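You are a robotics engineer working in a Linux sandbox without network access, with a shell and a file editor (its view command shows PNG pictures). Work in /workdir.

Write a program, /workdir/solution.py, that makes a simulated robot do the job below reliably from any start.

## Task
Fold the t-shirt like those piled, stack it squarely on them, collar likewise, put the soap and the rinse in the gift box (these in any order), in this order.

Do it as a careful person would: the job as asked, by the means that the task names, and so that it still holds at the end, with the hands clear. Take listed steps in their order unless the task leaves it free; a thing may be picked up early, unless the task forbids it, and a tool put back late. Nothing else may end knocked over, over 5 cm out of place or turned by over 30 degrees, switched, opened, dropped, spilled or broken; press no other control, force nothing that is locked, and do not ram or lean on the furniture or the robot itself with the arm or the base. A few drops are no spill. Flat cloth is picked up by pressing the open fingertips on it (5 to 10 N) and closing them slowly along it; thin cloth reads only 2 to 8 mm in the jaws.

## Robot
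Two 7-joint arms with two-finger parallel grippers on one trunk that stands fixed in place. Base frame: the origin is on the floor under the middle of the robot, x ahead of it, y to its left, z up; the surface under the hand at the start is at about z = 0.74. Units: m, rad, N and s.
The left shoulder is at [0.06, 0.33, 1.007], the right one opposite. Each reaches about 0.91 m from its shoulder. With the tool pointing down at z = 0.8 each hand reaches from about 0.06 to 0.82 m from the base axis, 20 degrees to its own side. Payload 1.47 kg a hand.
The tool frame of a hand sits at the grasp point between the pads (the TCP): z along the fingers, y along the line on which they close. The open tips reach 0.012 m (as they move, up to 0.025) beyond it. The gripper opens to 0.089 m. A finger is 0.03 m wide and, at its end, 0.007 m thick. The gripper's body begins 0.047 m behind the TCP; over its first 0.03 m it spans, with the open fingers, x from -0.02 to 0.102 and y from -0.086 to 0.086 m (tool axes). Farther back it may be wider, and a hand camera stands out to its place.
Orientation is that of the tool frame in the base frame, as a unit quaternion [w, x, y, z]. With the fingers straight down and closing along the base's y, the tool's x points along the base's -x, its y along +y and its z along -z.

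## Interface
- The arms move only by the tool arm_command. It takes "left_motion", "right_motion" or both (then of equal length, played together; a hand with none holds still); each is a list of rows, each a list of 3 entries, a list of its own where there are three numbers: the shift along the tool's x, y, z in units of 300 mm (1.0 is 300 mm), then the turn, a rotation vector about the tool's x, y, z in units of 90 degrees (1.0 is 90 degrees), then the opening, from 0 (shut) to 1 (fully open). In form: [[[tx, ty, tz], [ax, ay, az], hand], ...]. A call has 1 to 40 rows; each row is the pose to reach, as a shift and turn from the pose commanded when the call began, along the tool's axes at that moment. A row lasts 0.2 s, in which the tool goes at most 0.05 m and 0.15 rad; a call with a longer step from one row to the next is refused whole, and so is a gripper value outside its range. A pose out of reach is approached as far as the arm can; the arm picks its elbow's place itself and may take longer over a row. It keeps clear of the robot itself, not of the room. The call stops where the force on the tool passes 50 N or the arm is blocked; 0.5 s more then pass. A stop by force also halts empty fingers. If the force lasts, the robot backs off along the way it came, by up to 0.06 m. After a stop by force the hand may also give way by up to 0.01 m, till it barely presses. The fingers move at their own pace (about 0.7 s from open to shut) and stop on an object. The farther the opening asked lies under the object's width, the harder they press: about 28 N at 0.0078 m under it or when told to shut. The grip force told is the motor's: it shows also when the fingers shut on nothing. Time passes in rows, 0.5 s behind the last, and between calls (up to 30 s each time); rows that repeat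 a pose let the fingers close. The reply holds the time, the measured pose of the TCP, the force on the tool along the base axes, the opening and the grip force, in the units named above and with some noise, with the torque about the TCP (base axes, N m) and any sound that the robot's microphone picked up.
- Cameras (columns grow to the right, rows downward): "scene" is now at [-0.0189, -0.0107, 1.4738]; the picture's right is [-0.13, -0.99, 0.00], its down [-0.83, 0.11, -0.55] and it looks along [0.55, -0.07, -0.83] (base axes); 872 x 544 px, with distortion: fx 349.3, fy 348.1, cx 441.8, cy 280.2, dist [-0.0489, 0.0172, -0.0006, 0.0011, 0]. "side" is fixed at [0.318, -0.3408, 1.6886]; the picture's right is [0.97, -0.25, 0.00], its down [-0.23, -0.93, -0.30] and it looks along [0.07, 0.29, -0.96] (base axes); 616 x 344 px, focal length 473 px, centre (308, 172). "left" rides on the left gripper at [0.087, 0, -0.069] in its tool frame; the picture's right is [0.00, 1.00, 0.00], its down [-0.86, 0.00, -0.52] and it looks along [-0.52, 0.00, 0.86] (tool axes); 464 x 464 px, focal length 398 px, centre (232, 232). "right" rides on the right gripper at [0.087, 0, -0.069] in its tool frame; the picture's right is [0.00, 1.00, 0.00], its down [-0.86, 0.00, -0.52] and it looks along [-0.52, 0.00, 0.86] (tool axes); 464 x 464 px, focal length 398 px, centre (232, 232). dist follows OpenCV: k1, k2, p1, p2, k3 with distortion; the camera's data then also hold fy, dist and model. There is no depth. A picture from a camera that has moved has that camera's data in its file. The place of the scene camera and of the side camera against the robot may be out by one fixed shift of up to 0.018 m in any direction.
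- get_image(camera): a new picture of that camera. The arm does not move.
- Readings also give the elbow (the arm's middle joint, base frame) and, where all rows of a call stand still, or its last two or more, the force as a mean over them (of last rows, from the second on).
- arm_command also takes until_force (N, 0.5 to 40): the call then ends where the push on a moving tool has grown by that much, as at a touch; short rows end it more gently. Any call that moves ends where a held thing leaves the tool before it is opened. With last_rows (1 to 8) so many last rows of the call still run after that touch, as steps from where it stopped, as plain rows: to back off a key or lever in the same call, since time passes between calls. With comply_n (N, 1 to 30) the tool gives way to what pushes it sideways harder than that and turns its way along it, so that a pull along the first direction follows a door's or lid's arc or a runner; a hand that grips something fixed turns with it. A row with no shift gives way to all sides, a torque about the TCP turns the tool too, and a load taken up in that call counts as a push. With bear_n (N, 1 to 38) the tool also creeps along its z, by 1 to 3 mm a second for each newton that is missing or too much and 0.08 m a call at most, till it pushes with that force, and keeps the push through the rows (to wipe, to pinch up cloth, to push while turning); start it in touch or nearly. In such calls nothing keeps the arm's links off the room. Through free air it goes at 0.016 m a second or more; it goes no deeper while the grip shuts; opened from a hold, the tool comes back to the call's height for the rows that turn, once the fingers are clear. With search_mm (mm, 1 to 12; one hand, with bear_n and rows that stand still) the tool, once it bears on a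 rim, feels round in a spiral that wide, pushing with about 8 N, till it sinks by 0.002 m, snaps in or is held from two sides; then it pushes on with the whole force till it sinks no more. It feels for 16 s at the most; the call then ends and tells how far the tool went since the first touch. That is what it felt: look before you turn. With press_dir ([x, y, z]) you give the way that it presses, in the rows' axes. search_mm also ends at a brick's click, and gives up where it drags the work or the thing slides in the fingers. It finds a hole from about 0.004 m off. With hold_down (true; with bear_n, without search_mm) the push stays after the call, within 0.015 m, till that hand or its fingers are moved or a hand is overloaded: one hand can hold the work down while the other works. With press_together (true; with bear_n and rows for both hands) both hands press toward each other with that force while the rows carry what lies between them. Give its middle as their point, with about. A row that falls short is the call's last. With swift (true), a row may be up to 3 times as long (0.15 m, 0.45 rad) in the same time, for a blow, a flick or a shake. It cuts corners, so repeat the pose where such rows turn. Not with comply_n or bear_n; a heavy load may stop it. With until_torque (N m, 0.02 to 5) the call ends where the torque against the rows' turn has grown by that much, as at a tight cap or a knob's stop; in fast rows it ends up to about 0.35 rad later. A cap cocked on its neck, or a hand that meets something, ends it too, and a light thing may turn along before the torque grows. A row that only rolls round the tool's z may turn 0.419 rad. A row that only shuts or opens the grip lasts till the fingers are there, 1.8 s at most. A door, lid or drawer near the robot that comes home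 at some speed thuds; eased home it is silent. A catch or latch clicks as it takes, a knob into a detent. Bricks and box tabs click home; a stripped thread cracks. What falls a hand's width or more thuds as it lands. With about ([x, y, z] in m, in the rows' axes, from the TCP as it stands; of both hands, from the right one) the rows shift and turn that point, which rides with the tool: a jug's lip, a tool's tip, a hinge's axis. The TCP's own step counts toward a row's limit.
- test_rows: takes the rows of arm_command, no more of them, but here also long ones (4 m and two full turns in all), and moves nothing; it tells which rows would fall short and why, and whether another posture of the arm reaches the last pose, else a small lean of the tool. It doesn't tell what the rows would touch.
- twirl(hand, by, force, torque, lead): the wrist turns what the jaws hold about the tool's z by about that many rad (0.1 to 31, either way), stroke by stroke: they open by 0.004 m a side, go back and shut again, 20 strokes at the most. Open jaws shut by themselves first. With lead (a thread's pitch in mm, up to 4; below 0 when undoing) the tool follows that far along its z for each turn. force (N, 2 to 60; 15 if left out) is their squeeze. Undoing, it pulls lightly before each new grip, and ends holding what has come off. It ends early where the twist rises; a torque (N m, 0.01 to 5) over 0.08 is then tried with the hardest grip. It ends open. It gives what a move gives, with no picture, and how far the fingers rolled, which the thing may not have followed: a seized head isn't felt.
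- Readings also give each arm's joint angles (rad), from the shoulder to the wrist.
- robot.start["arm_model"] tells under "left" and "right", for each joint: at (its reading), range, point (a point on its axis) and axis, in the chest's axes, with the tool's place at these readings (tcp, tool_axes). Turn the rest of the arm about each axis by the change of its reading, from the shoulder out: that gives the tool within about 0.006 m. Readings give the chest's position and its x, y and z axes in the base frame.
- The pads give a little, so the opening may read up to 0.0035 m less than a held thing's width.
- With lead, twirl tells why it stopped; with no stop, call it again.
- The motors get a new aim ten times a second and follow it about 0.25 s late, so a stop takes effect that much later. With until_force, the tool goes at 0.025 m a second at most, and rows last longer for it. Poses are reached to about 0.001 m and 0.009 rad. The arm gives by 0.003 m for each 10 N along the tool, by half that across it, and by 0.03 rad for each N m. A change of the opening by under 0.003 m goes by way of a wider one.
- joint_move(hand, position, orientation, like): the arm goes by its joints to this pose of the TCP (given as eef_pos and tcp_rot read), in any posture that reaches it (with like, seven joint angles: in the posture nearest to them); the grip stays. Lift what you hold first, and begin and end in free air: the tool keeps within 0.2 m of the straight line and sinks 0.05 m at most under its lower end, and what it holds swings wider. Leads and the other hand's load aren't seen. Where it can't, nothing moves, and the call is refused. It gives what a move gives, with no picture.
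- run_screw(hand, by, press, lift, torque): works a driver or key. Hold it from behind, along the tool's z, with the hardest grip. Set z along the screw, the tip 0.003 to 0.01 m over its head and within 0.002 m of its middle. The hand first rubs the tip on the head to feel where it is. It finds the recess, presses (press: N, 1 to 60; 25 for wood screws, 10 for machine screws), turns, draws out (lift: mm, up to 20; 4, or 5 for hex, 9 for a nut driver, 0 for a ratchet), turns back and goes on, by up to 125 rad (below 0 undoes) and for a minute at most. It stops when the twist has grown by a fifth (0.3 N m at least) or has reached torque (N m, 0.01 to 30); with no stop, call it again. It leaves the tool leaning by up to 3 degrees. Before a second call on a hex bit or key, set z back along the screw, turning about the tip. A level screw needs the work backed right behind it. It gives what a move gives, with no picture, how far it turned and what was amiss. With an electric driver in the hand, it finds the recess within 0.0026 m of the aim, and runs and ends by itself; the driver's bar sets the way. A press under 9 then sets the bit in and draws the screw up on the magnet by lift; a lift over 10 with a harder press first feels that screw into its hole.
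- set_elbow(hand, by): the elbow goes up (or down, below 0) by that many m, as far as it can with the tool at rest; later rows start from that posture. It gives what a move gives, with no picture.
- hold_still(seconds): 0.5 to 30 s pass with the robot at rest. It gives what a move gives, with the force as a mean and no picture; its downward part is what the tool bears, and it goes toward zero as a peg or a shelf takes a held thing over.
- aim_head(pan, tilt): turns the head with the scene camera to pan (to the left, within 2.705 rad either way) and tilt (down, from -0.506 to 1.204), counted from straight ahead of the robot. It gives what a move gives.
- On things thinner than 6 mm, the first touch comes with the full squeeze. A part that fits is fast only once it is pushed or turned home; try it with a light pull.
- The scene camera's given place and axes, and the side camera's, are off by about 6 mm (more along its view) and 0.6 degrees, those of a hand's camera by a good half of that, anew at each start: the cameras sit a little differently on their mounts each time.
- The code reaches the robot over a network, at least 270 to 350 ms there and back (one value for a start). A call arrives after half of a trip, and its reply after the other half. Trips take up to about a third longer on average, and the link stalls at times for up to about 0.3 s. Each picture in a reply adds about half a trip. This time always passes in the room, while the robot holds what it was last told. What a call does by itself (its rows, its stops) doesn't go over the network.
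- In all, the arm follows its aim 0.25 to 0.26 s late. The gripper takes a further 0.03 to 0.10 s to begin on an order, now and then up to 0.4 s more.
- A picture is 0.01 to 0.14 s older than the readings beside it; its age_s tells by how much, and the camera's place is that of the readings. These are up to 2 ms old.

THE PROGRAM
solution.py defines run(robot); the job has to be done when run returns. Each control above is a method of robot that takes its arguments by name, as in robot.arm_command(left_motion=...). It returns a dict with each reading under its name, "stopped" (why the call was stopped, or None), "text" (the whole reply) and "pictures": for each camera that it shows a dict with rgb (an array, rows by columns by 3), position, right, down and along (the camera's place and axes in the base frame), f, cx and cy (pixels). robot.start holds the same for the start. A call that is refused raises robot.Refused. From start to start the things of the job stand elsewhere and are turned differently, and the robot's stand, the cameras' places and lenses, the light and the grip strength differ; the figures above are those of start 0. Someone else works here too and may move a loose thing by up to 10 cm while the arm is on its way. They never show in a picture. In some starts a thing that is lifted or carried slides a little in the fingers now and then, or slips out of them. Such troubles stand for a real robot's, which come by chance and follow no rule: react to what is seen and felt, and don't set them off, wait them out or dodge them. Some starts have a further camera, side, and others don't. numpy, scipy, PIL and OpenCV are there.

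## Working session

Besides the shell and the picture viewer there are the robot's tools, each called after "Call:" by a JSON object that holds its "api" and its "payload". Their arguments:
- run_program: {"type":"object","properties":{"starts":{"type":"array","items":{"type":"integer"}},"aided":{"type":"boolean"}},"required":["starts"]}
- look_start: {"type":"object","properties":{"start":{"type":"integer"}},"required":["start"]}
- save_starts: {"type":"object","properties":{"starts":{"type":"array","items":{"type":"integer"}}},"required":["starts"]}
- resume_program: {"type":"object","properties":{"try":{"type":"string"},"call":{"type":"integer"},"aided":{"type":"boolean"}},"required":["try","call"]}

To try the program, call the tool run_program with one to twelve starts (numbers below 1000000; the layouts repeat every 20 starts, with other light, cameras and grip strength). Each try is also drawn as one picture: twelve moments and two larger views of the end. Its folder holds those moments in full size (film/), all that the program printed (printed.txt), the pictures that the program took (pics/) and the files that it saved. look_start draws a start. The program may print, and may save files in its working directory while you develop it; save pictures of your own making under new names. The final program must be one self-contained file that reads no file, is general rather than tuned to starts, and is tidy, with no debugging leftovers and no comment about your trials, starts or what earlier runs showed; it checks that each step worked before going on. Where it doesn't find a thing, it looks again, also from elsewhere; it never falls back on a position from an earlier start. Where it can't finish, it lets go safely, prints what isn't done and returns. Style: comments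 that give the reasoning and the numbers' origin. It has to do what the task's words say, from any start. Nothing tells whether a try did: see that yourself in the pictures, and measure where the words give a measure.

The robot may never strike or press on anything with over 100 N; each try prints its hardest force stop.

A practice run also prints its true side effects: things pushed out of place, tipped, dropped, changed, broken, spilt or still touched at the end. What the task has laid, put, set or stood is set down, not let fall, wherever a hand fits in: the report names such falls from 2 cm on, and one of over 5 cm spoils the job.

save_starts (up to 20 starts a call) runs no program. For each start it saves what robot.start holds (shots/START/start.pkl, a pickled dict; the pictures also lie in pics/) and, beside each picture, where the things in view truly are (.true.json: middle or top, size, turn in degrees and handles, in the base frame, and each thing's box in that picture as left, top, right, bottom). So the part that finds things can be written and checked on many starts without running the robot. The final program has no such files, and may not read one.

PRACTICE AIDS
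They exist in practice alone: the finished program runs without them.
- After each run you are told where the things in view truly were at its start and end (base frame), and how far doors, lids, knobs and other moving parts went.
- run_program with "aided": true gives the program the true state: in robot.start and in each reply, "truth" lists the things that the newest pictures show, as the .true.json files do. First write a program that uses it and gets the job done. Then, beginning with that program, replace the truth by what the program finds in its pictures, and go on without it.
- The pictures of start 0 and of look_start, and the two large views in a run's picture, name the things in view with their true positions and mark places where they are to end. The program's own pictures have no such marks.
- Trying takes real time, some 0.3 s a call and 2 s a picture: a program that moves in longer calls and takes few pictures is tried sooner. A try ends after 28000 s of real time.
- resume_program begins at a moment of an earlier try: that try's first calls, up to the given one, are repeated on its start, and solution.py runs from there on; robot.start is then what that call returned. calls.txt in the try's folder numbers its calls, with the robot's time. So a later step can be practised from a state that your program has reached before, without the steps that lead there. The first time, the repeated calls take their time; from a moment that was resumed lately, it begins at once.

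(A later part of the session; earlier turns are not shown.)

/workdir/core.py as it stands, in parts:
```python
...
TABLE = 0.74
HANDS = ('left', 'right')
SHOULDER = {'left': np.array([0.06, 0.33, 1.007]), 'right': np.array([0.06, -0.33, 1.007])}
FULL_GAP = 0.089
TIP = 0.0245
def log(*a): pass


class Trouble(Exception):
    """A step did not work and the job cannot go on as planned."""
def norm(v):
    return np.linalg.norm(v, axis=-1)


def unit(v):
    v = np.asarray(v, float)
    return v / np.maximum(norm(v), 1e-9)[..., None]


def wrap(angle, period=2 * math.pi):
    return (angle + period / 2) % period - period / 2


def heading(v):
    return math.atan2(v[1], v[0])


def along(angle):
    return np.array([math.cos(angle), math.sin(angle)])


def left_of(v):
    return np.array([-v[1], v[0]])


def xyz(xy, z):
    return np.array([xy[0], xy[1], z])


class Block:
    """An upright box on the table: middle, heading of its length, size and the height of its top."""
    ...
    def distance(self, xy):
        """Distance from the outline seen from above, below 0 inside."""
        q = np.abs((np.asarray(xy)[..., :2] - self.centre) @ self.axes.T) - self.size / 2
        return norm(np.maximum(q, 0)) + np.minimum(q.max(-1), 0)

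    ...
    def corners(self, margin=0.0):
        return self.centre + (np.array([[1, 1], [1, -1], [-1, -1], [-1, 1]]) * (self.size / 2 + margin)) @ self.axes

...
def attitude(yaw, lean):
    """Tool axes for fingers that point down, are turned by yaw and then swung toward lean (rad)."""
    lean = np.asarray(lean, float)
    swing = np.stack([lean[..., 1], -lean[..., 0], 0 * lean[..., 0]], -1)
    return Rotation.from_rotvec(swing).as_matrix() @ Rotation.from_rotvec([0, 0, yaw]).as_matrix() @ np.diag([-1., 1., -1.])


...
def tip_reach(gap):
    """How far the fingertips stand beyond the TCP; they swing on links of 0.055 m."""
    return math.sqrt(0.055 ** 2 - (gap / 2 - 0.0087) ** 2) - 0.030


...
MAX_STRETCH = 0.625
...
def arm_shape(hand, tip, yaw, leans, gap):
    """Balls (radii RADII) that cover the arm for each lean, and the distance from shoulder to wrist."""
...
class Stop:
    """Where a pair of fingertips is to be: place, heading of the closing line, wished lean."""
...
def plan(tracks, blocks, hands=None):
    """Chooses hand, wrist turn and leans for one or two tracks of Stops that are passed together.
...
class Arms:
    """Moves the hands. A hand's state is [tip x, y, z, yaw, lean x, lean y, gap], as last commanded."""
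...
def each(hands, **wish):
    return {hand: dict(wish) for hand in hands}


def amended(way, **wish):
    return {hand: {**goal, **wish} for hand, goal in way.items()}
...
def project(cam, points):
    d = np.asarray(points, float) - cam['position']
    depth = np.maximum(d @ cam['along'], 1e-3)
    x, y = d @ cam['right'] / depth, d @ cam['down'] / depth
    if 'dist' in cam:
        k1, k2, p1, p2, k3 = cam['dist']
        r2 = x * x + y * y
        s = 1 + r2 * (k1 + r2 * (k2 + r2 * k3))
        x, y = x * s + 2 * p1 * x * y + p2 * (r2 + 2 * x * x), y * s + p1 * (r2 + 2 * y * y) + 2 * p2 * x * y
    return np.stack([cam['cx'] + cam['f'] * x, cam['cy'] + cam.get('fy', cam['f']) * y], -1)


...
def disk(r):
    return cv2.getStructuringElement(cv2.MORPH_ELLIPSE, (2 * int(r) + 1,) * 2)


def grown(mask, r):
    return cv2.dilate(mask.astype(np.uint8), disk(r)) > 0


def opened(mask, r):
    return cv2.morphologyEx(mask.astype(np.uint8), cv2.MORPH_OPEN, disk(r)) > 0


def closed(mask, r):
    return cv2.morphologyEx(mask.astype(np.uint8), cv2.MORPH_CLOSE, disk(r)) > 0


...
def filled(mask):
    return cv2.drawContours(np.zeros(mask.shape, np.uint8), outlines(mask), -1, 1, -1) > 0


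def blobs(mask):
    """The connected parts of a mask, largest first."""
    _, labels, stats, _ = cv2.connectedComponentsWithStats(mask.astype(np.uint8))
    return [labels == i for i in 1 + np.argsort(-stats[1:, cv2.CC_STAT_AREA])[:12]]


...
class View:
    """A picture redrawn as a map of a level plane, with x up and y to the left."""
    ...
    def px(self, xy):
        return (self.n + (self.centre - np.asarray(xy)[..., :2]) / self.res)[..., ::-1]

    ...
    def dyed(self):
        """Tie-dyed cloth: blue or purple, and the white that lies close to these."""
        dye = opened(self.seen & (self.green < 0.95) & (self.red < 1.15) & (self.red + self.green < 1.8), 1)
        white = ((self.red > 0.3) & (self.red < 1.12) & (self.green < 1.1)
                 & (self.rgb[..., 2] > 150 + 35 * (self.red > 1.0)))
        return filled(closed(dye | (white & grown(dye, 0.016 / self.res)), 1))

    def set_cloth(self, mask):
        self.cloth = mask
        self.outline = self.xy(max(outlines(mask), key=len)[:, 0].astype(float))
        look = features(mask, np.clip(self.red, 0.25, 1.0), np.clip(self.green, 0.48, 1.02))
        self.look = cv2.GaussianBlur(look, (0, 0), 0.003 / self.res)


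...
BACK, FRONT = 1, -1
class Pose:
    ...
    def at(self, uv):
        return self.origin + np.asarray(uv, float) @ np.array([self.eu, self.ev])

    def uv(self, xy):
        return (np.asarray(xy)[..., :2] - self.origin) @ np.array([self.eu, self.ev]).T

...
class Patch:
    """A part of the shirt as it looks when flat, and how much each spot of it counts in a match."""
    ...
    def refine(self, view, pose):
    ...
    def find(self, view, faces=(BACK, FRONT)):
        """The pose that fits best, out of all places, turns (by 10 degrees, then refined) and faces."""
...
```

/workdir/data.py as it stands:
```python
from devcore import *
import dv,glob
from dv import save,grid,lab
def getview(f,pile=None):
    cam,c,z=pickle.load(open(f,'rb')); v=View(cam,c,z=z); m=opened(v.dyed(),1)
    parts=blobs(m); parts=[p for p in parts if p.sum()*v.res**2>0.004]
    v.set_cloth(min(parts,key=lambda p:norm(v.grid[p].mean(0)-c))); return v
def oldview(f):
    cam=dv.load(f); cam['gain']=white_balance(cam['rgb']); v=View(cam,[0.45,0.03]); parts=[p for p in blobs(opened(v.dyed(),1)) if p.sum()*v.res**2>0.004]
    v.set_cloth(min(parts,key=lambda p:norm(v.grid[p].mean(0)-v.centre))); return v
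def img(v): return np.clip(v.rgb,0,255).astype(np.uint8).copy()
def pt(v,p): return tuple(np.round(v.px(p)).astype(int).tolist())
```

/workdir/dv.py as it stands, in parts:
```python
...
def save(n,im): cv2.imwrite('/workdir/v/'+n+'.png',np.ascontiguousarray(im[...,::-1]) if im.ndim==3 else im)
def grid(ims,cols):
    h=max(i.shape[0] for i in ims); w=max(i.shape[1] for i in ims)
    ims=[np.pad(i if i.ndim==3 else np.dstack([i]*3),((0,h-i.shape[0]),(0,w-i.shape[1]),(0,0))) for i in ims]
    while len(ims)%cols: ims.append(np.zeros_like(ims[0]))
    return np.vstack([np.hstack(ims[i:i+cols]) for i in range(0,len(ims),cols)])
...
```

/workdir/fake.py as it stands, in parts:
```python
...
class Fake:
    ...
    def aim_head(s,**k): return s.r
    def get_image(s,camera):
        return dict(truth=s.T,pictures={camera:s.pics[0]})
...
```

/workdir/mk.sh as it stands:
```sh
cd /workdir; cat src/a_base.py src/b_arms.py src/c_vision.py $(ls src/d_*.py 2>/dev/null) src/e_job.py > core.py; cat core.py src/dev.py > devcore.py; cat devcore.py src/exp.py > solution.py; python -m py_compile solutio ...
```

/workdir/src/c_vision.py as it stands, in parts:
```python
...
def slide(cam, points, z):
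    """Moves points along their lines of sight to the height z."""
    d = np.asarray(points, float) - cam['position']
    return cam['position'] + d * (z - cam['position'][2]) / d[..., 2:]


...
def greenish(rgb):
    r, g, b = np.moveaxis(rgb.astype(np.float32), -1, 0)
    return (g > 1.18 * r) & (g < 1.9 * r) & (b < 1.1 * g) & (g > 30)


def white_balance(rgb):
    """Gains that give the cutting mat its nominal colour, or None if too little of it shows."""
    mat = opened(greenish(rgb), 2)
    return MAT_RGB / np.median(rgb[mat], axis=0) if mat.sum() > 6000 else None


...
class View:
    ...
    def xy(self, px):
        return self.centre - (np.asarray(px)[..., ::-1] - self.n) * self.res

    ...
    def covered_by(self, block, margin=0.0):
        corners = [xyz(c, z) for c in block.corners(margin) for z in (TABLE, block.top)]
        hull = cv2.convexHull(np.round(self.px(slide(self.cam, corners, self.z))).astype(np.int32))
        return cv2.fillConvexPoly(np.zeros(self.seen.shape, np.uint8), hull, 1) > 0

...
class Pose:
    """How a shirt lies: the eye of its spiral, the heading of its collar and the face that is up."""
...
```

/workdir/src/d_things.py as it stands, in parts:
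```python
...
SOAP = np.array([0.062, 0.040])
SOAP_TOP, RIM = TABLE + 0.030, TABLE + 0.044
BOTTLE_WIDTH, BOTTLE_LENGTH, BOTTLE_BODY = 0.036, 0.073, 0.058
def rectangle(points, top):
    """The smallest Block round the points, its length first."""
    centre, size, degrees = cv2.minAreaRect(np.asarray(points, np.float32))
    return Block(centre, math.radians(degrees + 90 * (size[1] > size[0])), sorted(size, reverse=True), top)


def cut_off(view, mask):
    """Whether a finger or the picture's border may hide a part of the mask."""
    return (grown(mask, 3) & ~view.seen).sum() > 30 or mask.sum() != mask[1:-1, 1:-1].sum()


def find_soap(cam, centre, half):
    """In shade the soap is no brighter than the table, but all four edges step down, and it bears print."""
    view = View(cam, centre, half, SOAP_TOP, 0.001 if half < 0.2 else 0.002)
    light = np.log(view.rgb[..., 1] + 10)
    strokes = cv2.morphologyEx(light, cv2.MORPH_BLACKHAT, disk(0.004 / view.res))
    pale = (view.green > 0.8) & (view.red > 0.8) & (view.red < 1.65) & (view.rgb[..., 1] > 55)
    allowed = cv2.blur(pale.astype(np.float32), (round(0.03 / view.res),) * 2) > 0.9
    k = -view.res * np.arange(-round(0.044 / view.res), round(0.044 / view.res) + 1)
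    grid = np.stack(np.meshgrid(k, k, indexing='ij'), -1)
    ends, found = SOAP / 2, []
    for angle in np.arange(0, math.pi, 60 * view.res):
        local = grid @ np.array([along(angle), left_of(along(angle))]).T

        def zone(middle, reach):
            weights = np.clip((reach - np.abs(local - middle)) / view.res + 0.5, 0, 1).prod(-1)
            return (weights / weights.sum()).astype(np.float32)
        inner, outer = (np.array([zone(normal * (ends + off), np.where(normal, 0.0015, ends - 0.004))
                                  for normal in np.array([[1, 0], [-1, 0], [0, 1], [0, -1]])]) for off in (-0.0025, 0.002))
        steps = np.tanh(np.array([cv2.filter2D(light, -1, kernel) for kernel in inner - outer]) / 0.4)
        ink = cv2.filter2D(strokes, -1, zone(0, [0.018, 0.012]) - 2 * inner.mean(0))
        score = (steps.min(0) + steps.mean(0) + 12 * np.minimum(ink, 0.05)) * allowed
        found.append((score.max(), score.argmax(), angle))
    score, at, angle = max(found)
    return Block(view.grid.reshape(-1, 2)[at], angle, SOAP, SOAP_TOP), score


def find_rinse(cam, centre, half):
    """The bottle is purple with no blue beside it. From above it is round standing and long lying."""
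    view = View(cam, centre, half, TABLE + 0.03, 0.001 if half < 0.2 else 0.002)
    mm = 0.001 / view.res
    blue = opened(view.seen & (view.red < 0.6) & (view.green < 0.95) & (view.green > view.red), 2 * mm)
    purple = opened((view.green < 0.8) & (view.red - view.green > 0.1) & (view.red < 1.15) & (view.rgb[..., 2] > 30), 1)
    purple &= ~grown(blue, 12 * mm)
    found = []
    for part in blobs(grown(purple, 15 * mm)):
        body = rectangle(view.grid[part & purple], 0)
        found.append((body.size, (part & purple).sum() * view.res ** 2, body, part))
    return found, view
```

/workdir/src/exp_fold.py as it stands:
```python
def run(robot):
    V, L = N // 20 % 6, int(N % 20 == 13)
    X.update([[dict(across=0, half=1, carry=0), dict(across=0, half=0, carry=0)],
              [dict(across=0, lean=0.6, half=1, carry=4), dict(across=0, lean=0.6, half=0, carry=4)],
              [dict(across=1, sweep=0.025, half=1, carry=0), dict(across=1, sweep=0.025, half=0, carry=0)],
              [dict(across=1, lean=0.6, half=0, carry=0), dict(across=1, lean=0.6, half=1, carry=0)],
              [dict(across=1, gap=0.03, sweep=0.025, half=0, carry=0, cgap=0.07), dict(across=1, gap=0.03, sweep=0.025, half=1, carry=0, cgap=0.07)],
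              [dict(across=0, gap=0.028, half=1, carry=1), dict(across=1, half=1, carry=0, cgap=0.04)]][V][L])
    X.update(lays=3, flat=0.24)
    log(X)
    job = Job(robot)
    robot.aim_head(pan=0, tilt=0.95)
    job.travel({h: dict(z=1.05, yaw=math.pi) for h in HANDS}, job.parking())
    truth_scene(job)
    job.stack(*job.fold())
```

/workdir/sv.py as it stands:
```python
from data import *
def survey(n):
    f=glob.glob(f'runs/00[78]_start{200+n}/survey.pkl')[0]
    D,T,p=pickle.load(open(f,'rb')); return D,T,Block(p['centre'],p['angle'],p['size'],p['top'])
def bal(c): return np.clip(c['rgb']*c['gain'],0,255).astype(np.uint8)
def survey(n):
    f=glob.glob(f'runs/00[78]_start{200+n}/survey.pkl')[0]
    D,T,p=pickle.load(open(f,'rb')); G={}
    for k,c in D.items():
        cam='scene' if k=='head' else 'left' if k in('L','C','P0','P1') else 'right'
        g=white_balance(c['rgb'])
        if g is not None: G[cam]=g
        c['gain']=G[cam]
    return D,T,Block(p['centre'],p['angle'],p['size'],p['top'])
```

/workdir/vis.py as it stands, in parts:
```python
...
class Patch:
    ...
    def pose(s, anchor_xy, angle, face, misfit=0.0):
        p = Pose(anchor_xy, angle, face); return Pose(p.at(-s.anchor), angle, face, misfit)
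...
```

```bash
cd /workdir; python - <<'E'
s=open('src/d_things.py').read()
s=s.replace("    return Block(view.grid.reshape(-1, 2)[at], angle, SOAP, SOAP_TOP), score\n","    return Block(view.grid.reshape(-1, 2)[at], angle, SOAP, SOAP_TOP) if score > (1.55 if half < 0.2 else 1.1) else None\n")
a=s.index("    purple &= ~grown(blue")
s=s[:a]+'''    purple &= ~grown(closed(blue, 14 * mm), 10 * mm)
    for part in sorted((part & purple for part in blobs(grown(purple, 15 * mm))), key=np.count_nonzero, reverse=True):
        body = rectangle(view.grid[part], TABLE + BOTTLE_WIDTH + 0.009)
        if part.sum() * view.res ** 2 > 2.5e-4 and 0.015 < body.size[1] < 0.044 and body.size[0] < 0.07:
            if body.size[0] < (BOTTLE_WIDTH + BOTTLE_BODY) / 2:
                return Block(body.centre, 0, (BOTTLE_WIDTH,) * 2, TABLE + BOTTLE_LENGTH + 0.009)
            # The cap adds to the purple body at one end or the other.
            return Block(body.centre, body.angle, (2 * BOTTLE_LENGTH - BOTTLE_BODY, BOTTLE_WIDTH), body.top)
    return None


def find_box(cam, centre, half):
    """The gift box is the one large brown thing; red over green is 1.25 on it and 1.03 on the table."""
    view = View(cam, centre, half, RIM)
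    brown = (view.red > 1.15 * view.green) & (view.red > 1.5) & (view.rgb[..., 0] > 25)
    for part in blobs(opened(filled(closed(opened(brown, 1), 2)), 6)):
        box = rectangle(view.grid[part], RIM)
        if box.size[1] > 0.09 and box.size[0] < 0.2 and part.sum() * view.res ** 2 > 0.7 * box.size.prod():
            return box
    return None


def find_rag(view):
    """Crumpled white cloth: colourless like the boards, but shaded all over by its folds."""
    light = np.log(view.rgb[..., 1] + 10)
    rough = cv2.morphologyEx(light, cv2.MORPH_GRADIENT, disk(1)) > 0.07
    grey = (np.abs(view.red - 1.04) < 0.14) & (np.abs(view.green - 1.06) < 0.1) & (view.rgb[..., 1] > 70)
    dense = cv2.GaussianBlur((grey & rough).astype(np.float32), (0, 0), 0.012 / view.res)
    return dense


def bare_table(view):
    return (view.red > 1.1) & (view.red < 1.55) & (view.green > 1.12) & (view.rgb[..., 1] > 90)
'''
open('src/d_things.py','w').write(s)
E
sh mk.sh; python - <<'E'
from sv import *
ims=[]
for n in range(20):
    D,T,p=survey(n); t=T['rinse']; c=np.array(t['centre'][:2]); out=[]
    for k,ce,h in (('R',(0.5,-0.33),0.33),('rinse',c+0.01,0.14),('L',(0.5,0.33),0.33),('C',(0.5,0.),0.33)):
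        b=find_rinse(D[k],ce,h); out.append(None if b is None else f"{np.round((b.centre-c)*1000)} {b.size[0]*1000:.0f}")
    t=T['gift boxT']; c=np.array(t['top'][:2])
    for k,ce,h in (('R',(0.5,-0.33),0.33),('head',(0.5,-0.3),0.35),('L',(0.5,0.33),0.33)):
        b=find_box(D[k],ce,h); out.append(None if b is None else f"{np.round((b.centre-c)*1000)} {np.round(b.size*1000)} {math.degrees(wrap(b.angle-math.radians(t['yaw']+90),math.pi)):.0f}")
    print(n,*out,sep=' | ')
    v=View(D['R'],(0.52,-0.36),0.3); d=find_rag(v); im=img(v); im[bare_table(v),2]=0; im[d>0.3,0]=255; im[d>0.45,1]=0; ims.append(lab(im,str(n)))
save('a',grid(ims,5))
E
```

```text
0 | [ -3. -13.] 88 | [-0. -9.] 88 | None | [-1. -8.] 88 | [ 1. -5.] [152. 123.] -0 | [-8.  6.] [164. 136.] -0 | None
1 | [-0. -7.] 36 | [ 3. -3.] 36 | None | [2. 3.] 36 | [ 4. -5.] [146. 123.] -0 | [ 10. -15.] [168. 134.] -1 | None
2 | [-1.  4.] 36 | [1. 4.] 36 | None | [-120.  725.] 88 | [3. 5.] [146. 118.] -1 | [-13.   8.] [163. 138.] 1 | None
3 | [2. 5.] 36 | [5. 0.] 36 | [-15. 859.] 88 | None | [ 4. -2.] [150. 123.] 0 | [3. 2.] [166. 138.] -0 | None
4 | [-4.  2.] 36 | [-4.  1.] 36 | [-59. 371.] 88 | None | [1. 1.] [150. 121.] -1 | [-7.  6.] [164. 138.] -1 | None
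5 | [-0. -2.] 36 | [-1.  3.] 36 | None | [-3.  3.] 36 | [4. 0.] [153. 125.] 0 | [-2. -5.] [163. 130.] -1 | None
6 | [3. 1.] 36 | [ 2. -0.] 36 | None | [-3. -7.] 36 | [5. 0.] [154. 125.] 0 | [7. 7.] [162. 135.] 0 | None
7 | [-8.  3.] 36 | [-1.  2.] 36 | [-88. 699.] 88 | [-7. 16.] 88 | [-2.  4.] [149. 124.] 0 | [ -4. -12.] [169. 144.] 0 | None
8 | [11. 13.] 88 | [7. 9.] 88 | None | None | [12.  4.] [152. 122.] -1 | [-5. -2.] [164. 139.] -1 | None
9 | [-0.  2.] 36 | [-0. -1.] 36 | None | None | [2. 1.] [149. 126.] -0 | [-2. 10.] [167. 139.] -1 | None
10 | [2. 1.] 36 | [3. 1.] 36 | None | None | [7. 3.] [149. 122.] -1 | [-1. 11.] [162. 137.] 0 | None
11 | [-4. -3.] 36 | [-1. -4.] 36 | [-269.  797.] 88 | [-7.  5.] 88 | [ -1. -11.] [147. 129.] 0 | [-13.   4.] [162. 128.] -0 | None
12 | [-13.  -4.] 88 | [-7. -1.] 88 | None | [-6.  9.] 88 | [ 3. -3.] [146. 120.] 0 | [ 2. -7.] [164. 136.] 0 | None
13 | [-7. -1.] 36 | [-0.  0.] 36 | [-146.  720.] 88 | [1. 3.] 88 | [ 1. -2.] [153. 123.] 0 | [ -4. -15.] [169. 132.] -0 | None
14 | [-10.  -9.] 36 | [-4. -2.] 36 | None | [-4.  0.] 36 | [-4. -5.] [148. 120.] -1 | [ 5. -0.] [158. 146.] -1 | None
15 | [-11.  -1.] 88 | [-7.  0.] 88 | None | None | [ 2. -0.] [150. 122.] 0 | [-9.  8.] [160. 134.] 0 | None
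16 | [2. 0.] 88 | [ 4. -4.] 88 | [-140.  643.] 88 | [-2. -4.] 88 | [4. 5.] [150. 124.] -1 | [-12.  -1.] [166. 136.] -1 | None
17 | [ -5. 251.] 88 | [-1. -3.] 36 | [-63. 635.] 88 | [-2.  2.] 36 | [-1. -6.] [154. 122.] 0 | [-1. -1.] [162. 136.] 0 | None
18 | [-3. -1.] 36 | [-0.  1.] 36 | [-23. 732.] 88 | [3. 5.] 36 | [1. 0.] [151. 124.] -1 | [ 6. -6.] [166. 137.] -1 | None
19 | [ 1. -3.] 36 | [ 2. -4.] 36 | None | [1. 8.] 36 | [ 4. -1.] [152. 122.] 1 | [-7. -5.] [162. 138.] 1 | None
```

View /workdir/v/a.png

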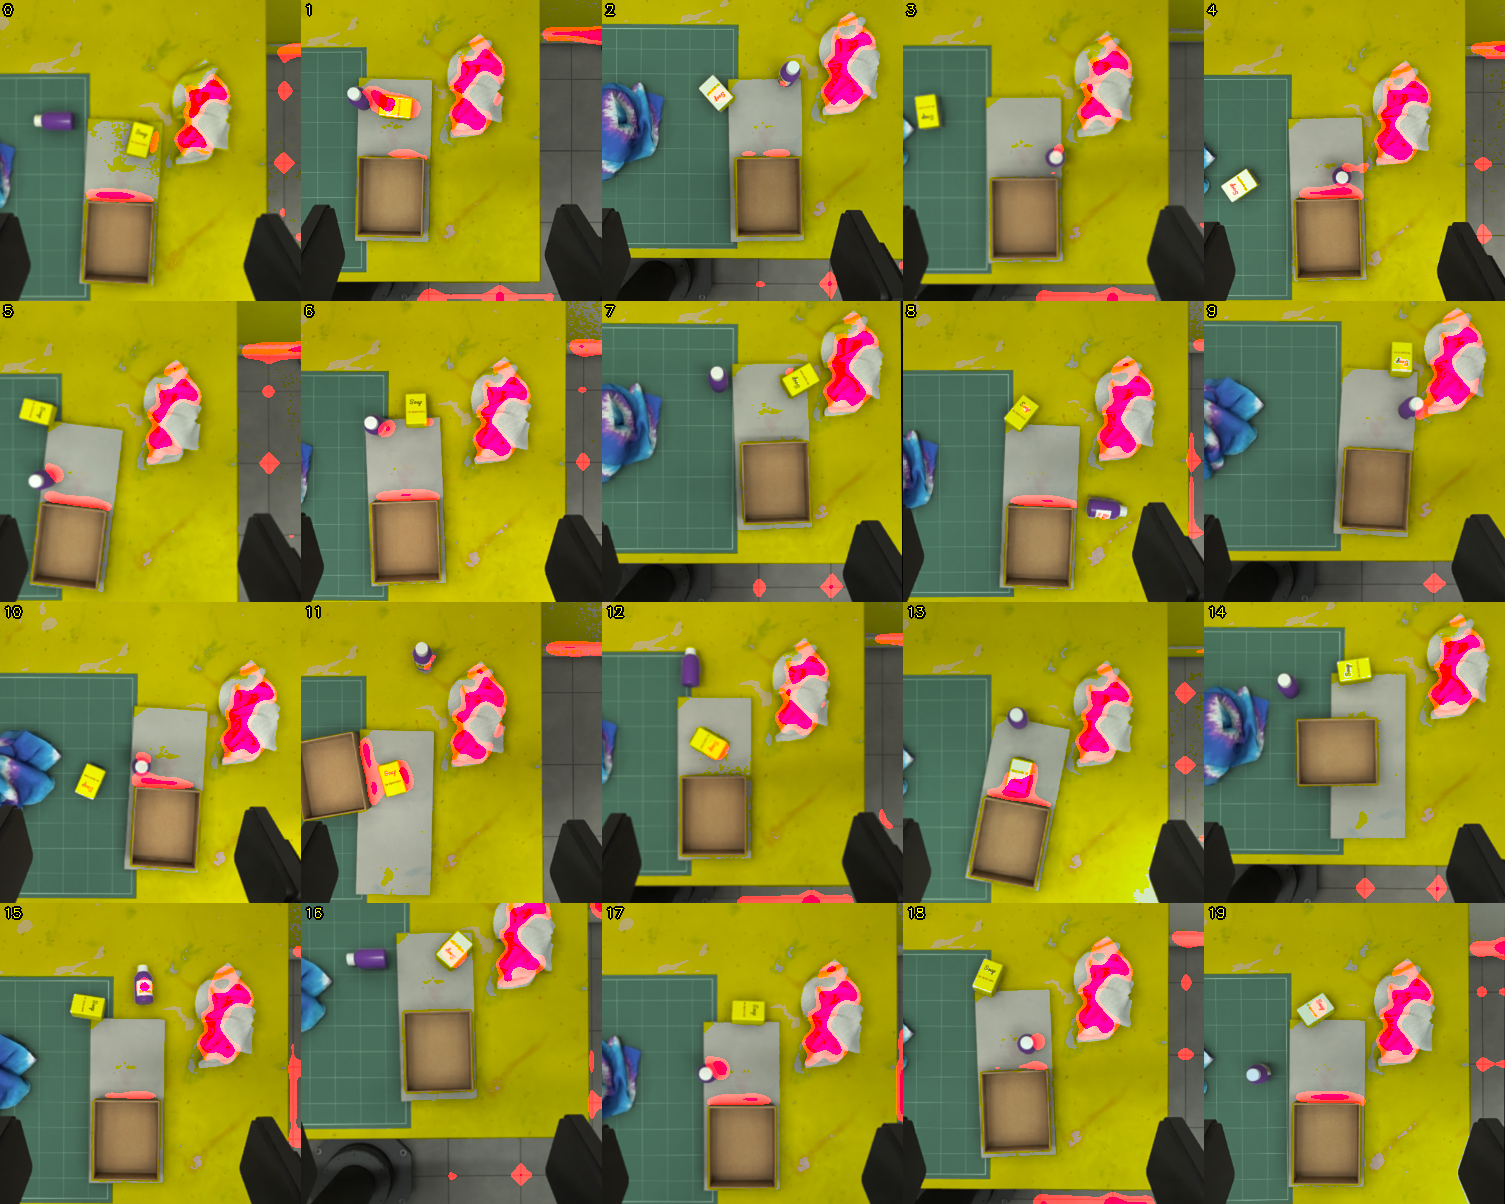

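```bash
cd /workdir; python - <<'E'
s=open('src/d_things.py').read()
s=s.replace('''        if part.sum() * view.res ** 2 > 2.5e-4 and 0.015 < body.size[1] < 0.044 and body.size[0] < 0.07:
''','''        if (part.sum() * view.res ** 2 > 2.5e-4 and 0.015 < body.size[1] < 0.044 and body.size[0] < 0.07
                and blue[body.distance(view.grid) < 0.03].mean() < 0.22):
''')
a=s.index('def find_rag'); b=s.index('def bare_table')
s=s[:a]+'''def find_rag(view):
    """Crumpled white cloth: colourless like the boards, but shaded all over by its folds."""
    rough = cv2.morphologyEx(np.log(view.rgb[..., 1] + 10), cv2.MORPH_GRADIENT, disk(1)) > 0.07
    grey = (np.abs(view.red - 1.04) < 0.14) & (np.abs(view.green - 1.06) < 0.1) & (view.rgb[..., 1] > 70)
    share = cv2.GaussianBlur((grey & rough).astype(np.float32), (0, 0), 0.012 / view.res)
    parts = blobs(opened(closed(share > 0.28, 6), 10))
    return rectangle(view.grid[grown(parts[0], 3)], TABLE + 0.06) if parts else None


'''+s[b:]
open('src/d_things.py','w').write(s)
E
sh mk.sh; python - <<'E'
from sv import *
W,E0=0.0945,-0.057
STOCK=Patch((0,0.05),0.17,lambda u,v:1.0*(v<0.125),np.array([(W,E0),(W,0.15),(-W,0.15),(-W,E0)]))
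ims=[]
for n in range(20):
    D,T,p=survey(n); out=[]
    t=T['rinse']; c=np.array(t['centre'][:2])
    for k,ce,h in (('R',(0.5,-0.33),0.33),('rinse',c+0.01,0.14),('rinse2',c,0.1),('L',(0.5,0.33),0.33),('C',(0.5,0.),0.33)):
        b=find_rinse(D[k],ce,h); out.append(None if b is None else f"{np.round((b.centre-c)*1000)}")
    out.append(find_rag(View(D['R'],(0.55,-0.4),0.33)))
    t0=time.time(); v=View(D['head'],(0.55,0),0.62,0.80,0.004); v.set_cloth(v.dyed()); ps=STOCK.find(v,(FRONT,)); 
    rel=lambda ps:f"{np.round(ps.uv(p.centre)*1000)} {math.degrees(wrap(ps.angle-p.angle)):.1f} m={ps.misfit:.2f}"
    out.append(rel(ps))
    P=[]
    for k in ('P0','P1'):
        v=View(D[k],ps.at((0,0.05)),0.2,0.811); v.set_cloth(blobs(v.dyed())[0]); q=STOCK.refine(v,ps); out.append(rel(q)); P.append(q)
    a,b=D['P0']['position'],D['P1']['position']; base=(b-a)[:2]; k=(P[1].at((0,.05))-P[0].at((0,.05)))@base/(base@base); h=(a[2]+b[2])/2
    out.append(round(h-(h-0.811)/(1-k),4))
    print(n,*out,sep=' | ')
    if n<6:
        im=img(v); cv2.polylines(im,[np.round(v.px(p.corners())).astype(np.int32)],True,(255,0,0)); cv2.drawMarker(im,pt(v,q.origin),(0,0,0),0,6); ims.append(cv2.resize(im,None,fx=1.4,fy=1.4))
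save('a',grid(ims,6))
E
```

```text
0 | [ -3. -13.] | [-0. -9.] | [ 4. -9.] | None | [-1. -8.] | Block([0.631, -0.471],116.6,[0.105, 0.069],0.800) | [-16.  64.] -2.1 m=0.13 | [ 4. 56.] -1.5 m=0.08 | [ 2. 56.] -1.3 m=0.09 | 0.8066
1 | [-0. -7.] | [ 3. -3.] | [-4. -3.] | None | [2. 3.] | Block([0.6461, -0.4052],165.2,[0.211, 0.113],0.800) | [19. 41.] -0.1 m=0.12 | [ 2. 55.] -1.5 m=0.07 | [ 0. 53.] -1.4 m=0.09 | 0.8066
2 | [-1.  4.] | [1. 4.] | [-0.  3.] | None | None | Block([0.6905, -0.5504],172.3,[0.21, 0.107],0.800) | [-0. 65.] -1.2 m=0.09 | [ 5. 61.] -2.1 m=0.08 | [ 3. 61.] -2.5 m=0.10 | 0.8056
3 | [2. 5.] | [5. 0.] | [4. 2.] | None | None | Block([0.6912, -0.47],132.7,[0.093, 0.077],0.800) | [-7. 54.] -5.8 m=0.14 | [ 7. 52.] -2.8 m=0.10 | [ 4. 53.] -2.4 m=0.10 | 0.8021
4 | [-4.  2.] | [-4.  1.] | [-5.  3.] | None | None | Block([0.5903, -0.4524],165.5,[0.215, 0.111],0.800) | [-11.  47.] -0.4 m=0.10 | [ 5. 58.] -2.5 m=0.09 | [ 2. 56.] -2.5 m=0.10 | 0.8034
5 | [-0. -2.] | [-1.  3.] | [-1. -1.] | None | [-3.  3.] | Block([0.5991, -0.3975],157.1,[0.206, 0.105],0.800) | [-6. 48.] -3.3 m=0.13 | [-1. 58.] -2.5 m=0.08 | [-2. 59.] -2.4 m=0.10 | 0.8065
6 | [3. 1.] | [ 2. -0.] | [2. 0.] | None | [-3. -7.] | Block([0.5981, -0.457],165.0,[0.215, 0.109],0.800) | [-21.  46.] -0.7 m=0.13 | [ 8. 55.] -1.7 m=0.08 | [ 7. 56.] -1.8 m=0.09 | 0.8066
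7 | [-8.  3.] | [-1.  2.] | [-3.  2.] | None | [-7. 16.] | Block([0.6922, -0.555],174.6,[0.204, 0.109],0.800) | [ 6. 54.] -3.2 m=0.13 | [-4. 60.] -2.1 m=0.09 | [-7. 60.] -2.2 m=0.10 | 0.8035
8 | [11. 13.] | [7. 9.] | [11. 10.] | None | None | Block([0.6028, -0.5046],167.8,[0.219, 0.106],0.800) | [-17.  53.] -2.0 m=0.13 | [ 1. 57.] -1.3 m=0.08 | [-0. 57.] -1.2 m=0.09 | 0.8075
9 | [-0.  2.] | [-0. -1.] | [0. 0.] | None | None | Block([0.6867, -0.5617],162.0,[0.238, 0.123],0.800) | [-7. 48.] -5.6 m=0.10 | [ 2. 56.] -2.5 m=0.09 | [-0. 58.] -2.7 m=0.11 | 0.8051
10 | [2. 1.] | [3. 1.] | [0. 0.] | None | None | Block([0.5973, -0.5559],167.2,[0.21, 0.107],0.800) | [-3. 60.] -1.5 m=0.07 | [ 4. 58.] -1.8 m=0.08 | [ 1. 58.] -1.4 m=0.09 | 0.8038
11 | [-4. -3.] | [-1. -4.] | [ 3. -3.] | None | [-7.  5.] | Block([0.5925, -0.4106],163.2,[0.217, 0.109],0.800) | [-9. 52.] -2.9 m=0.13 | [ 6. 58.] -2.2 m=0.09 | [ 3. 59.] -1.8 m=0.11 | 0.8018
12 | [-13.  -4.] | [-7. -1.] | [-8. -1.] | None | [-6.  9.] | Block([0.6875, -0.4596],129.8,[0.098, 0.092],0.800) | [ 6. 57.] -4.2 m=0.11 | [ 1. 53.] -2.4 m=0.09 | [-2. 53.] -2.6 m=0.11 | 0.8025
13 | [-7. -1.] | [-0.  0.] | [-3. -0.] | None | [1. 3.] | Block([0.5911, -0.4564],163.8,[0.201, 0.107],0.800) | [15. 60.] -3.2 m=0.09 | [-0. 57.] -2.1 m=0.07 | [-1. 56.] -2.0 m=0.09 | 0.809
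14 | [-10.  -9.] | [-4. -2.] | [-3. -2.] | None | [-4.  0.] | Block([0.6839, -0.5677],166.5,[0.204, 0.109],0.800) | [-3. 43.] -2.8 m=0.11 | [ 3. 58.] -1.2 m=0.07 | [ 3. 58.] -0.8 m=0.09 | 0.809
15 | [-11.  -1.] | [-7.  0.] | [-7.  0.] | None | None | Block([0.5978, -0.5097],166.0,[0.203, 0.108],0.800) | [-14.  63.] -2.0 m=0.11 | [ 5. 63.] -2.3 m=0.09 | [ 1. 63.] -2.2 m=0.11 | 0.8008
16 | [2. 0.] | [ 4. -4.] | [ 9. -3.] | None | [-2. -4.] | Block([0.7399, -0.4964],2.1,[0.186, 0.109],0.800) | [11. 60.] -0.5 m=0.11 | [ 0. 55.] -1.3 m=0.08 | [-2. 55.] -1.1 m=0.09 | 0.8054
17 | [-1. -9.] | [-1. -3.] | [-0. -5.] | None | [-2.  2.] | Block([0.5997, -0.5192],167.0,[0.216, 0.105],0.800) | [ 3. 49.] 1.5 m=0.09 | [ 1. 60.] -2.8 m=0.11 | [-4. 57.] -3.0 m=0.13 | 0.7963
18 | [-3. -1.] | [-0.  1.] | [-1.  2.] | None | [3. 5.] | Block([0.6454, -0.459],167.7,[0.218, 0.108],0.800) | [-4. 47.] -4.2 m=0.13 | [-5. 58.] -1.7 m=0.07 | [-6. 59.] -1.7 m=0.09 | 0.8072
19 | [ 1. -3.] | [ 2. -4.] | [ 6. -5.] | None | [1. 8.] | Block([0.5992, -0.4585],165.0,[0.217, 0.106],0.800) | [-0. 63.] -4.4 m=0.11 | [ 2. 57.] -2.9 m=0.10 | [-2. 57.] -3.3 m=0.12 | 0.8017
```

View /workdir/v/a.png

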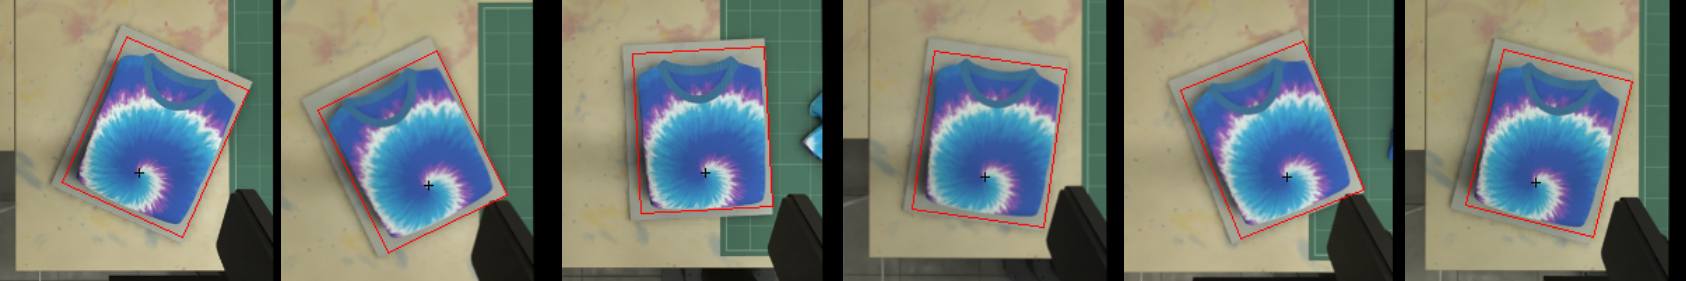

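```bash
cd /workdir; mkdir -p old; mv src/e_job.py src/exp.py src/exp_fold.py old/
cat >> src/c_vision.py <<'E'


# The shirts on the pile show the front's spiral; their fold runs 0.052 m below its eye.
FOLDED, CREASE_V, MIDDLE_V = np.array([0.222, 0.189]), -0.052, 0.057
STOCK = Patch((0, MIDDLE_V), 0.17, lambda u, v: 1.0 * (v < 0.125),
              np.array([(0.092, CREASE_V), (0.092, 0.15), (-0.092, 0.15), (-0.092, CREASE_V)]))
STOCK_SKEW = 0.035
E
cat > src/e_bench.py <<'E'
# ---------------------------------------------------------------- getting about and looking

PARKED = {'left': [0.50, 0.42, 1.0], 'right': [0.50, -0.42, 1.0]}
EASY_POSTURE = [0, 0.2, 0, 1.5, 0, 1.3, 0]
CAMERA_IN_TOOL, CAMERA_SLANT = np.array([0.087, 0, -0.069]), 0.54
HIGH, LOW = 0.58, 0.32
LOOKOUTS = np.array([(0.5, -0.33), (0.55, 0), (0.5, 0.33), (0.65, -0.45), (0.4, -0.15), (0.65, 0.4)])
FINDERS = {'soap': find_soap, 'rinse': find_rinse, 'gift box': find_box}
X = {}


class Bench:
    """The robot at its table, with what it has seen there."""

    def __init__(self, robot):
        self.robot, self.arms = robot, Arms(robot)
        self.gains, self.things, self.edge = {}, {}, None

    def blocks(self, *without):
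        return [block for name, block in self.things.items() if name not in without]

    def travel(self, *ways):
        """A brisk move through free air."""
        return self.arms.move(*ways, step=0.075, swift=True, tag='travel')

    def away(self):
        return [hand for hand in HANDS if norm(self.arms.tip(hand) - PARKED[hand]) > 0.02]

    def park(self):
        """Takes the hands to their sides, and unwinds an arm whose upper arm has rolled far from its middle."""
        away = self.away()
        if away:
            low = {h: dict(z=TABLE + 0.13) for h in away if self.arms.tip(h)[2] < TABLE + 0.11}
            self.travel(*([low] if low else []), {h: dict(p=PARKED[h], yaw=math.pi, lean=(0, 0), gap=FULL_GAP) for h in away})
        for hand in HANDS:
            if abs(self.arms.reply[hand + '_joint angles'][2]) > 0.5:
                self.arms.unwind(hand, EASY_POSTURE)

    def approach(self, way):
        """Travels to the way's goals; by way of the parking places if the arms could meet."""
        if len(set(self.away()) | set(way)) == 2 or any(abs(self.arms.reply[h + '_joint angles'][2]) > 1 for h in way):
            self.park()
        return self.travel(way)

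    def picture(self, camera):
        cam = dict(self.robot.get_image(camera=camera)['pictures'][camera])
        for key in ('position', 'right', 'down', 'along'):
            cam[key] = np.array(cam[key], float)
        gain = white_balance(cam['rgb'])
        if gain is not None:
            self.gains[camera] = gain
        cam['gain'] = self.gains.get(camera, np.ones(3))
        return cam

    @staticmethod
    def hand_for(xy):
        return 'left' if xy[1] > 0.1 else 'right'

    def look_down(self, xy, height=HIGH, hand=None, z=TABLE):
        """A picture from straight over a place, or from as near to that as the hand reaches."""
        hand = hand or self.hand_for(xy)
        toward = unit(SHOULDER[hand][:2] - xy)
        for back in np.arange(0, 0.5, 0.02):
            lean = np.array([CAMERA_SLANT, 0]) - toward * math.atan2(back, height)
            tip = xyz(xy + back * toward, z + height) + attitude(math.pi, lean) @ ([0, 0, TIP] - CAMERA_IN_TOOL)
            if arm_shape(hand, tip, math.pi, lean[None], FULL_GAP)[1][0] < MAX_STRETCH:
                break
        self.approach({hand: dict(p=tip, yaw=math.pi, lean=lean)} if self.arms.holds(hand) else
                      {hand: dict(p=tip, yaw=math.pi, lean=lean, gap=FULL_GAP)})
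        return self.picture(hand)

    def locate(self, name):
        """Finds a thing from close above; where it is not at its last place, from high over the table first."""
        finder, thing = FINDERS[name], self.things.get(name)
        for lookout in [None] + ([thing.centre] if thing else []) + list(LOOKOUTS):
            if lookout is not None:
                thing = finder(self.look_down(lookout), lookout, 0.33)
            for _ in range(3):
                if thing is None:
                    break
                aim = thing.centre
                thing = finder(self.look_down(aim, LOW), aim, 0.16)
                if thing and norm(thing.centre - aim) < 0.02:
                    self.things[name] = thing
                    log('located', name, thing)
                    return thing
        raise Trouble(f'the {name} is not to be seen')

    def overview(self, z):
        """The whole table from the head, with all dyed cloth marked."""
        self.park()
        view = View(self.picture('scene'), (0.55, 0), 0.7, z, 0.004)
        if not view.dyed().any():
            raise Trouble('no t-shirt is to be seen')
        view.set_cloth(view.dyed())
        return view

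    def stock_pose(self, cam, centre, z):
        view = View(cam, centre, 0.26, z)
        if not view.dyed().any():
            return Pose(centre, 0, FRONT, math.inf)
        view.set_cloth(view.dyed())
        return STOCK.find(view, (FRONT,))

    def locate_pile(self):
        """The top shirt's place and collar; its height follows from the parallax between two views."""
        z, aims = TABLE + 0.06, [self.things['pile'].centre] if 'pile' in self.things else []
        for aim in aims + [None] + list(LOOKOUTS[::-1]):
            if aim is None:
                aim = STOCK.find(self.overview(z), (FRONT,)).at(STOCK.anchor)
            cams = [self.look_down(aim + [0, side], 0.5, 'left' if aim[1] > -0.1 else 'right') for side in (0.07, -0.07)]
            poses = [self.stock_pose(cam, aim, z) for cam in cams]
            if max(pose.misfit for pose in poses) < 0.2:
                seen = np.array([xyz(pose.at(STOCK.anchor), z) for pose in poses])
                heights = np.arange(TABLE, TABLE + 0.16, 0.001)
                points = np.array([[slide(cam, point, h) for cam, point in zip(cams, seen)] for h in heights])
                centre = points[np.argmin(norm(points[:, 0] - points[:, 1]))].mean(0)
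                angle = heading(poses[0].ev + poses[1].ev) + STOCK_SKEW
                self.things['pile'] = Block(centre, angle, FOLDED + 0.01, centre[2] + 0.005)
                log('pile', self.things['pile'], poses)
                return self.things['pile']
        raise Trouble('the pile is not to be seen')

    def survey(self):
        self.robot.aim_head(pan=0, tilt=0.95)
        self.travel(each(HANDS, z=1.05, yaw=math.pi))
        self.locate_pile()
        # The cutting mat lies along the table's near edge, 0.02 m from it.
        view = View(self.look_down(np.array([0.45, 0]), hand='left'), (0.45, 0))
        self.edge = view.grid[opened(greenish(view.rgb), 2), 0].min() - 0.02
        for name in FINDERS:
            self.locate(name)
        aim = self.things['gift box'].centre + [0.1, -0.14]
        self.beside_box = View(self.look_down(aim), aim)
        rag = find_rag(self.beside_box)
        if rag:
            self.things['rag'] = rag
        log('survey', self.edge, self.things)
E
cat > src/f_gifts.py <<'E'
# ---------------------------------------------------------------- soap and rinse

BOX_WALL, BOX_FLOOR = 0.003, TABLE + 0.013


class Gift:
    """The soap or the rinse, handled by one hand."""

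    def __init__(self, bench, name):
        self.bench, self.arms, self.name = bench, bench.arms, name
        self.hand = self.size = self.foot = None

    def held(self):
        return self.size[1] - 0.008 < self.arms.gap(self.hand) < self.size[1] + 0.006

    def move(self, step=0.03, options=None, **goal):
        return self.arms.move({self.hand: goal}, step=step, tag=self.name, **(options or {}))

    def feel_down(self, z, step):
        """Lowers the hand toward z until it touches, and tells the height reached."""
        self.move(z=z, step=step, options=dict(until_force=3))
        return self.arms.tip(self.hand)[2]

    def withdraw(self, gap):
        self.move(gap=gap)
        self.move(z=TABLE + 0.14)

    def pick(self):
        thing = self.bench.locate(self.name)
        self.hand, self.size = self.bench.hand_for(thing.centre), thing.size
        others, standing, gap = self.bench.blocks(self.name), thing.size[0] == thing.size[1], thing.size[1] + 0.022
        grip = TABLE + (0.028 if standing else 0.004)
        options = []
        for closing in np.arange(8) * math.pi / 8 if standing else [thing.angle + math.pi / 2]:
            cost, ways, _ = plan([[Stop(xyz(thing.centre, grip), closing, pinch=True, gap=gap)]], others, (self.hand,))
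            fingers = thing.centre + np.outer([-1, 1], along(closing)) * (gap / 2 + 0.004)
            room = min(block.distance(fingers).min() for block in others)
            options.append((cost + 100 * max(0.03 - room, 0), ways[0]))
        way = min(options, key=lambda option: option[0])[1]
        self.bench.approach(amended(way, z=TABLE + 0.13, gap=gap))
        # Someone may have moved it while the hand was on its way.
        again = FINDERS[self.name](self.bench.picture(self.hand), thing.centre, 0.08)
        if again is None or norm(again.centre - thing.centre) > 0.014:
            log('moved', again)
            return False
        self.move(p=xyz(thing.centre, thing.top + 0.008))
        low = self.feel_down(grip if standing else TABLE + 0.012, 0.005)
        if low > grip + 0.012:
            self.withdraw(gap)
            return False
        self.foot = grip - TABLE
        if not standing:
            # Flat things are gripped just above what they lie on, be it the table or a board.
            ground = self.feel_down(TABLE - 0.008, 0.002) + TIP - tip_reach(gap)
            self.move(z=ground + self.foot)
        self.move(gap=0)
        if not self.held():
            self.withdraw(gap)
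            return False
        return True

    def carry(self, xy, closing):
        """Takes the thing over xy without tilting it, as low as what lies on the way allows."""
        state, others = self.arms.state[self.hand].copy(), self.bench.blocks(self.name)
        path = np.linspace(state[:2], xy, 20)
        bottom = max([TABLE + 0.02] + [block.top for block in others if block.distance(path).min() < 0.055]) + 0.018
        stop = Stop(xyz(xy, TABLE + 0.01 + self.foot), closing, pinch=True, gap=self.size[1])
        yaw = plan([[stop]], others, (self.hand,))[1][0][self.hand]['yaw']
        turns = np.linspace(0, 1, 6)[1:]
        swing = [{self.hand: dict(p=xyz(state[:2] + s * (xy - state[:2]), bottom + self.foot), yaw=state[3] + s * (yaw - state[3]),
                                  lean=norm(state[4:6]) * along(heading(state[4:6]) + s * (yaw - state[3])))} for s in turns]
        return self.arms.move({self.hand: dict(z=bottom + self.foot)}, *swing, step=0.03, tag='carry') and self.held()

    def set_down(self, ground):
        """Lowers the thing until it bears; if that comes too early, it is lifted again and kept."""
        rest, start = ground + self.foot, self.arms.tip(self.hand)[2]
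        if self.feel_down(rest - 0.025, 0.003) > rest + 0.016 and self.held():
            self.move(z=start)
            return False
        self.withdraw(self.size[1] + 0.01)
        return True

    def free_place(self, zone):
        """A spot of bare table near the gift box, out of the zone and clear of all else."""
        view = self.bench.beside_box
        room = cv2.distanceTransform(np.pad(closed(bare_table(view), 5), 1).astype(np.uint8), cv2.DIST_L2, 5)[1:-1, 1:-1] * view.res
        spots = view.grid[::4, ::4][room[::4, ::4] > 0.05]
        for block in self.bench.blocks(self.name) + [zone]:
            spots = spots[block.distance(spots) > 0.065]
        spots = spots[np.abs(norm(spots - SHOULDER[self.bench.hand_for(view.centre)][:2]) - 0.45) < 0.2]
        return spots[np.argmin(norm(spots - self.bench.things['gift box'].centre))] if len(spots) else None

    def put_aside(self, zone):
        """Takes the thing out of the zone that the shirt will sweep."""
        for _ in range(5):
            spot = self.free_place(zone)
            if spot is None or zone.distance(self.bench.things[self.name].centre) > 0.03:
                return
            if self.pick():
                closing = self.arms.state[self.hand][3] + math.pi / 2
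                if self.carry(spot, closing):
                    self.bench.things[self.name].centre = spot
                self.release(TABLE)
                self.bench.locate(self.name)

    def release(self, ground):
        """Ends a hold where the hand is, on whatever lies under it."""
        if self.held():
            self.feel_down(ground + self.foot - 0.025, 0.003)
        self.withdraw(self.size[1] + 0.01)

    def place_in(self, box):
        """The place and closing line in the box that leave most room round the thing and the opening fingers."""
        length, width = self.size
        rim = np.array([(a * length / 2, b * width / 2) for a in (-1, 0, 1) for b in (-1, 1)]
                       + [(a * 0.015, b * (width / 2 + 0.014)) for a in (-1, 0, 1) for b in (-1, 1)])
        inside = [block for block in self.bench.blocks(self.name, 'gift box') if box.distance(block.centre) < 0]
        steps = np.arange(-0.05, 0.051, 0.002)
        offsets = np.array(list(itertools.product(steps, steps)))
        options = []
        for turn in (math.pi / 2, 0):
            ev = along(box.angle + turn)
            points = (box.centre + offsets @ box.axes)[:, None] + rim @ np.array([ev, left_of(ev)])
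            room = np.min([-box.distance(points) - BOX_WALL] + [block.distance(points) for block in inside], 0).min(1)
            # The first thing goes toward a corner, to leave the other half free.
            merit = room if inside else np.minimum(room, 0.009) + offsets @ [0.1, 0.03]
            options.append((merit.max(), offsets[merit.argmax()], box.angle + turn + math.pi / 2))
        _, offset, closing = max(options, key=lambda option: option[0])
        return box.centre + offset @ box.axes, closing

    def box_stays(self, box):
        """Whether the brown that the hand's camera sees past the fingers still lies within the box's outline."""
        view = View(self.bench.picture(self.hand), box.centre, 0.2, RIM)
        brown = opened(cardboard(view), 3)
        return brown.sum() > 200 and view.covered_by(box, 0.008)[brown].mean() > 0.93

    def packed(self):
        thing = self.bench.locate(self.name)
        return self.bench.locate('gift box').distance(thing.centre) < -0.015

    def pack(self):
        for _ in range(7):
            if self.packed():
                return
            if not self.pick():
                continue
            box = self.bench.things['gift box']
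            for _ in range(3):
                spot, closing = self.place_in(box)
                if not self.carry(spot, closing):
                    break
                if self.box_stays(box) and self.set_down(BOX_FLOOR):
                    self.bench.things[self.name].centre = spot
                    break
                box = self.bench.locate_holding('gift box', self.hand)
            if self.arms.holds(self.hand) or self.arms.tip(self.hand)[2] < TABLE + 0.13:
                self.release(TABLE)
        if not self.packed():
            raise Trouble(f'the {self.name} would not go into the gift box')
E
python - <<'E'
s=open('src/d_things.py').read()
s=s.replace('''def find_box(cam, centre, half):
    """The gift box is the one large brown thing; red over green is 1.25 on it and 1.03 on the table."""
    view = View(cam, centre, half, RIM)
    brown = (view.red > 1.15 * view.green) & (view.red > 1.5) & (view.rgb[..., 0] > 25)
    for part in blobs(opened(filled(closed(opened(brown, 1), 2)), 6)):''','''def cardboard(view):
    """Red over green is 1.25 on the gift box and 1.03 on the table."""
    return (view.red > 1.15 * view.green) & (view.red > 1.5) & (view.rgb[..., 0] > 35)


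def find_box(cam, centre, half):
    view = View(cam, centre, half, RIM)
    for part in blobs(opened(filled(closed(opened(cardboard(view), 1), 2)), 6)):''')
a=s.index('def cut_off'); b=s.index('def find_soap'); s=s[:a]+s[b:]
open('src/d_things.py','w').write(s)
E
```

```text
(no output)
```

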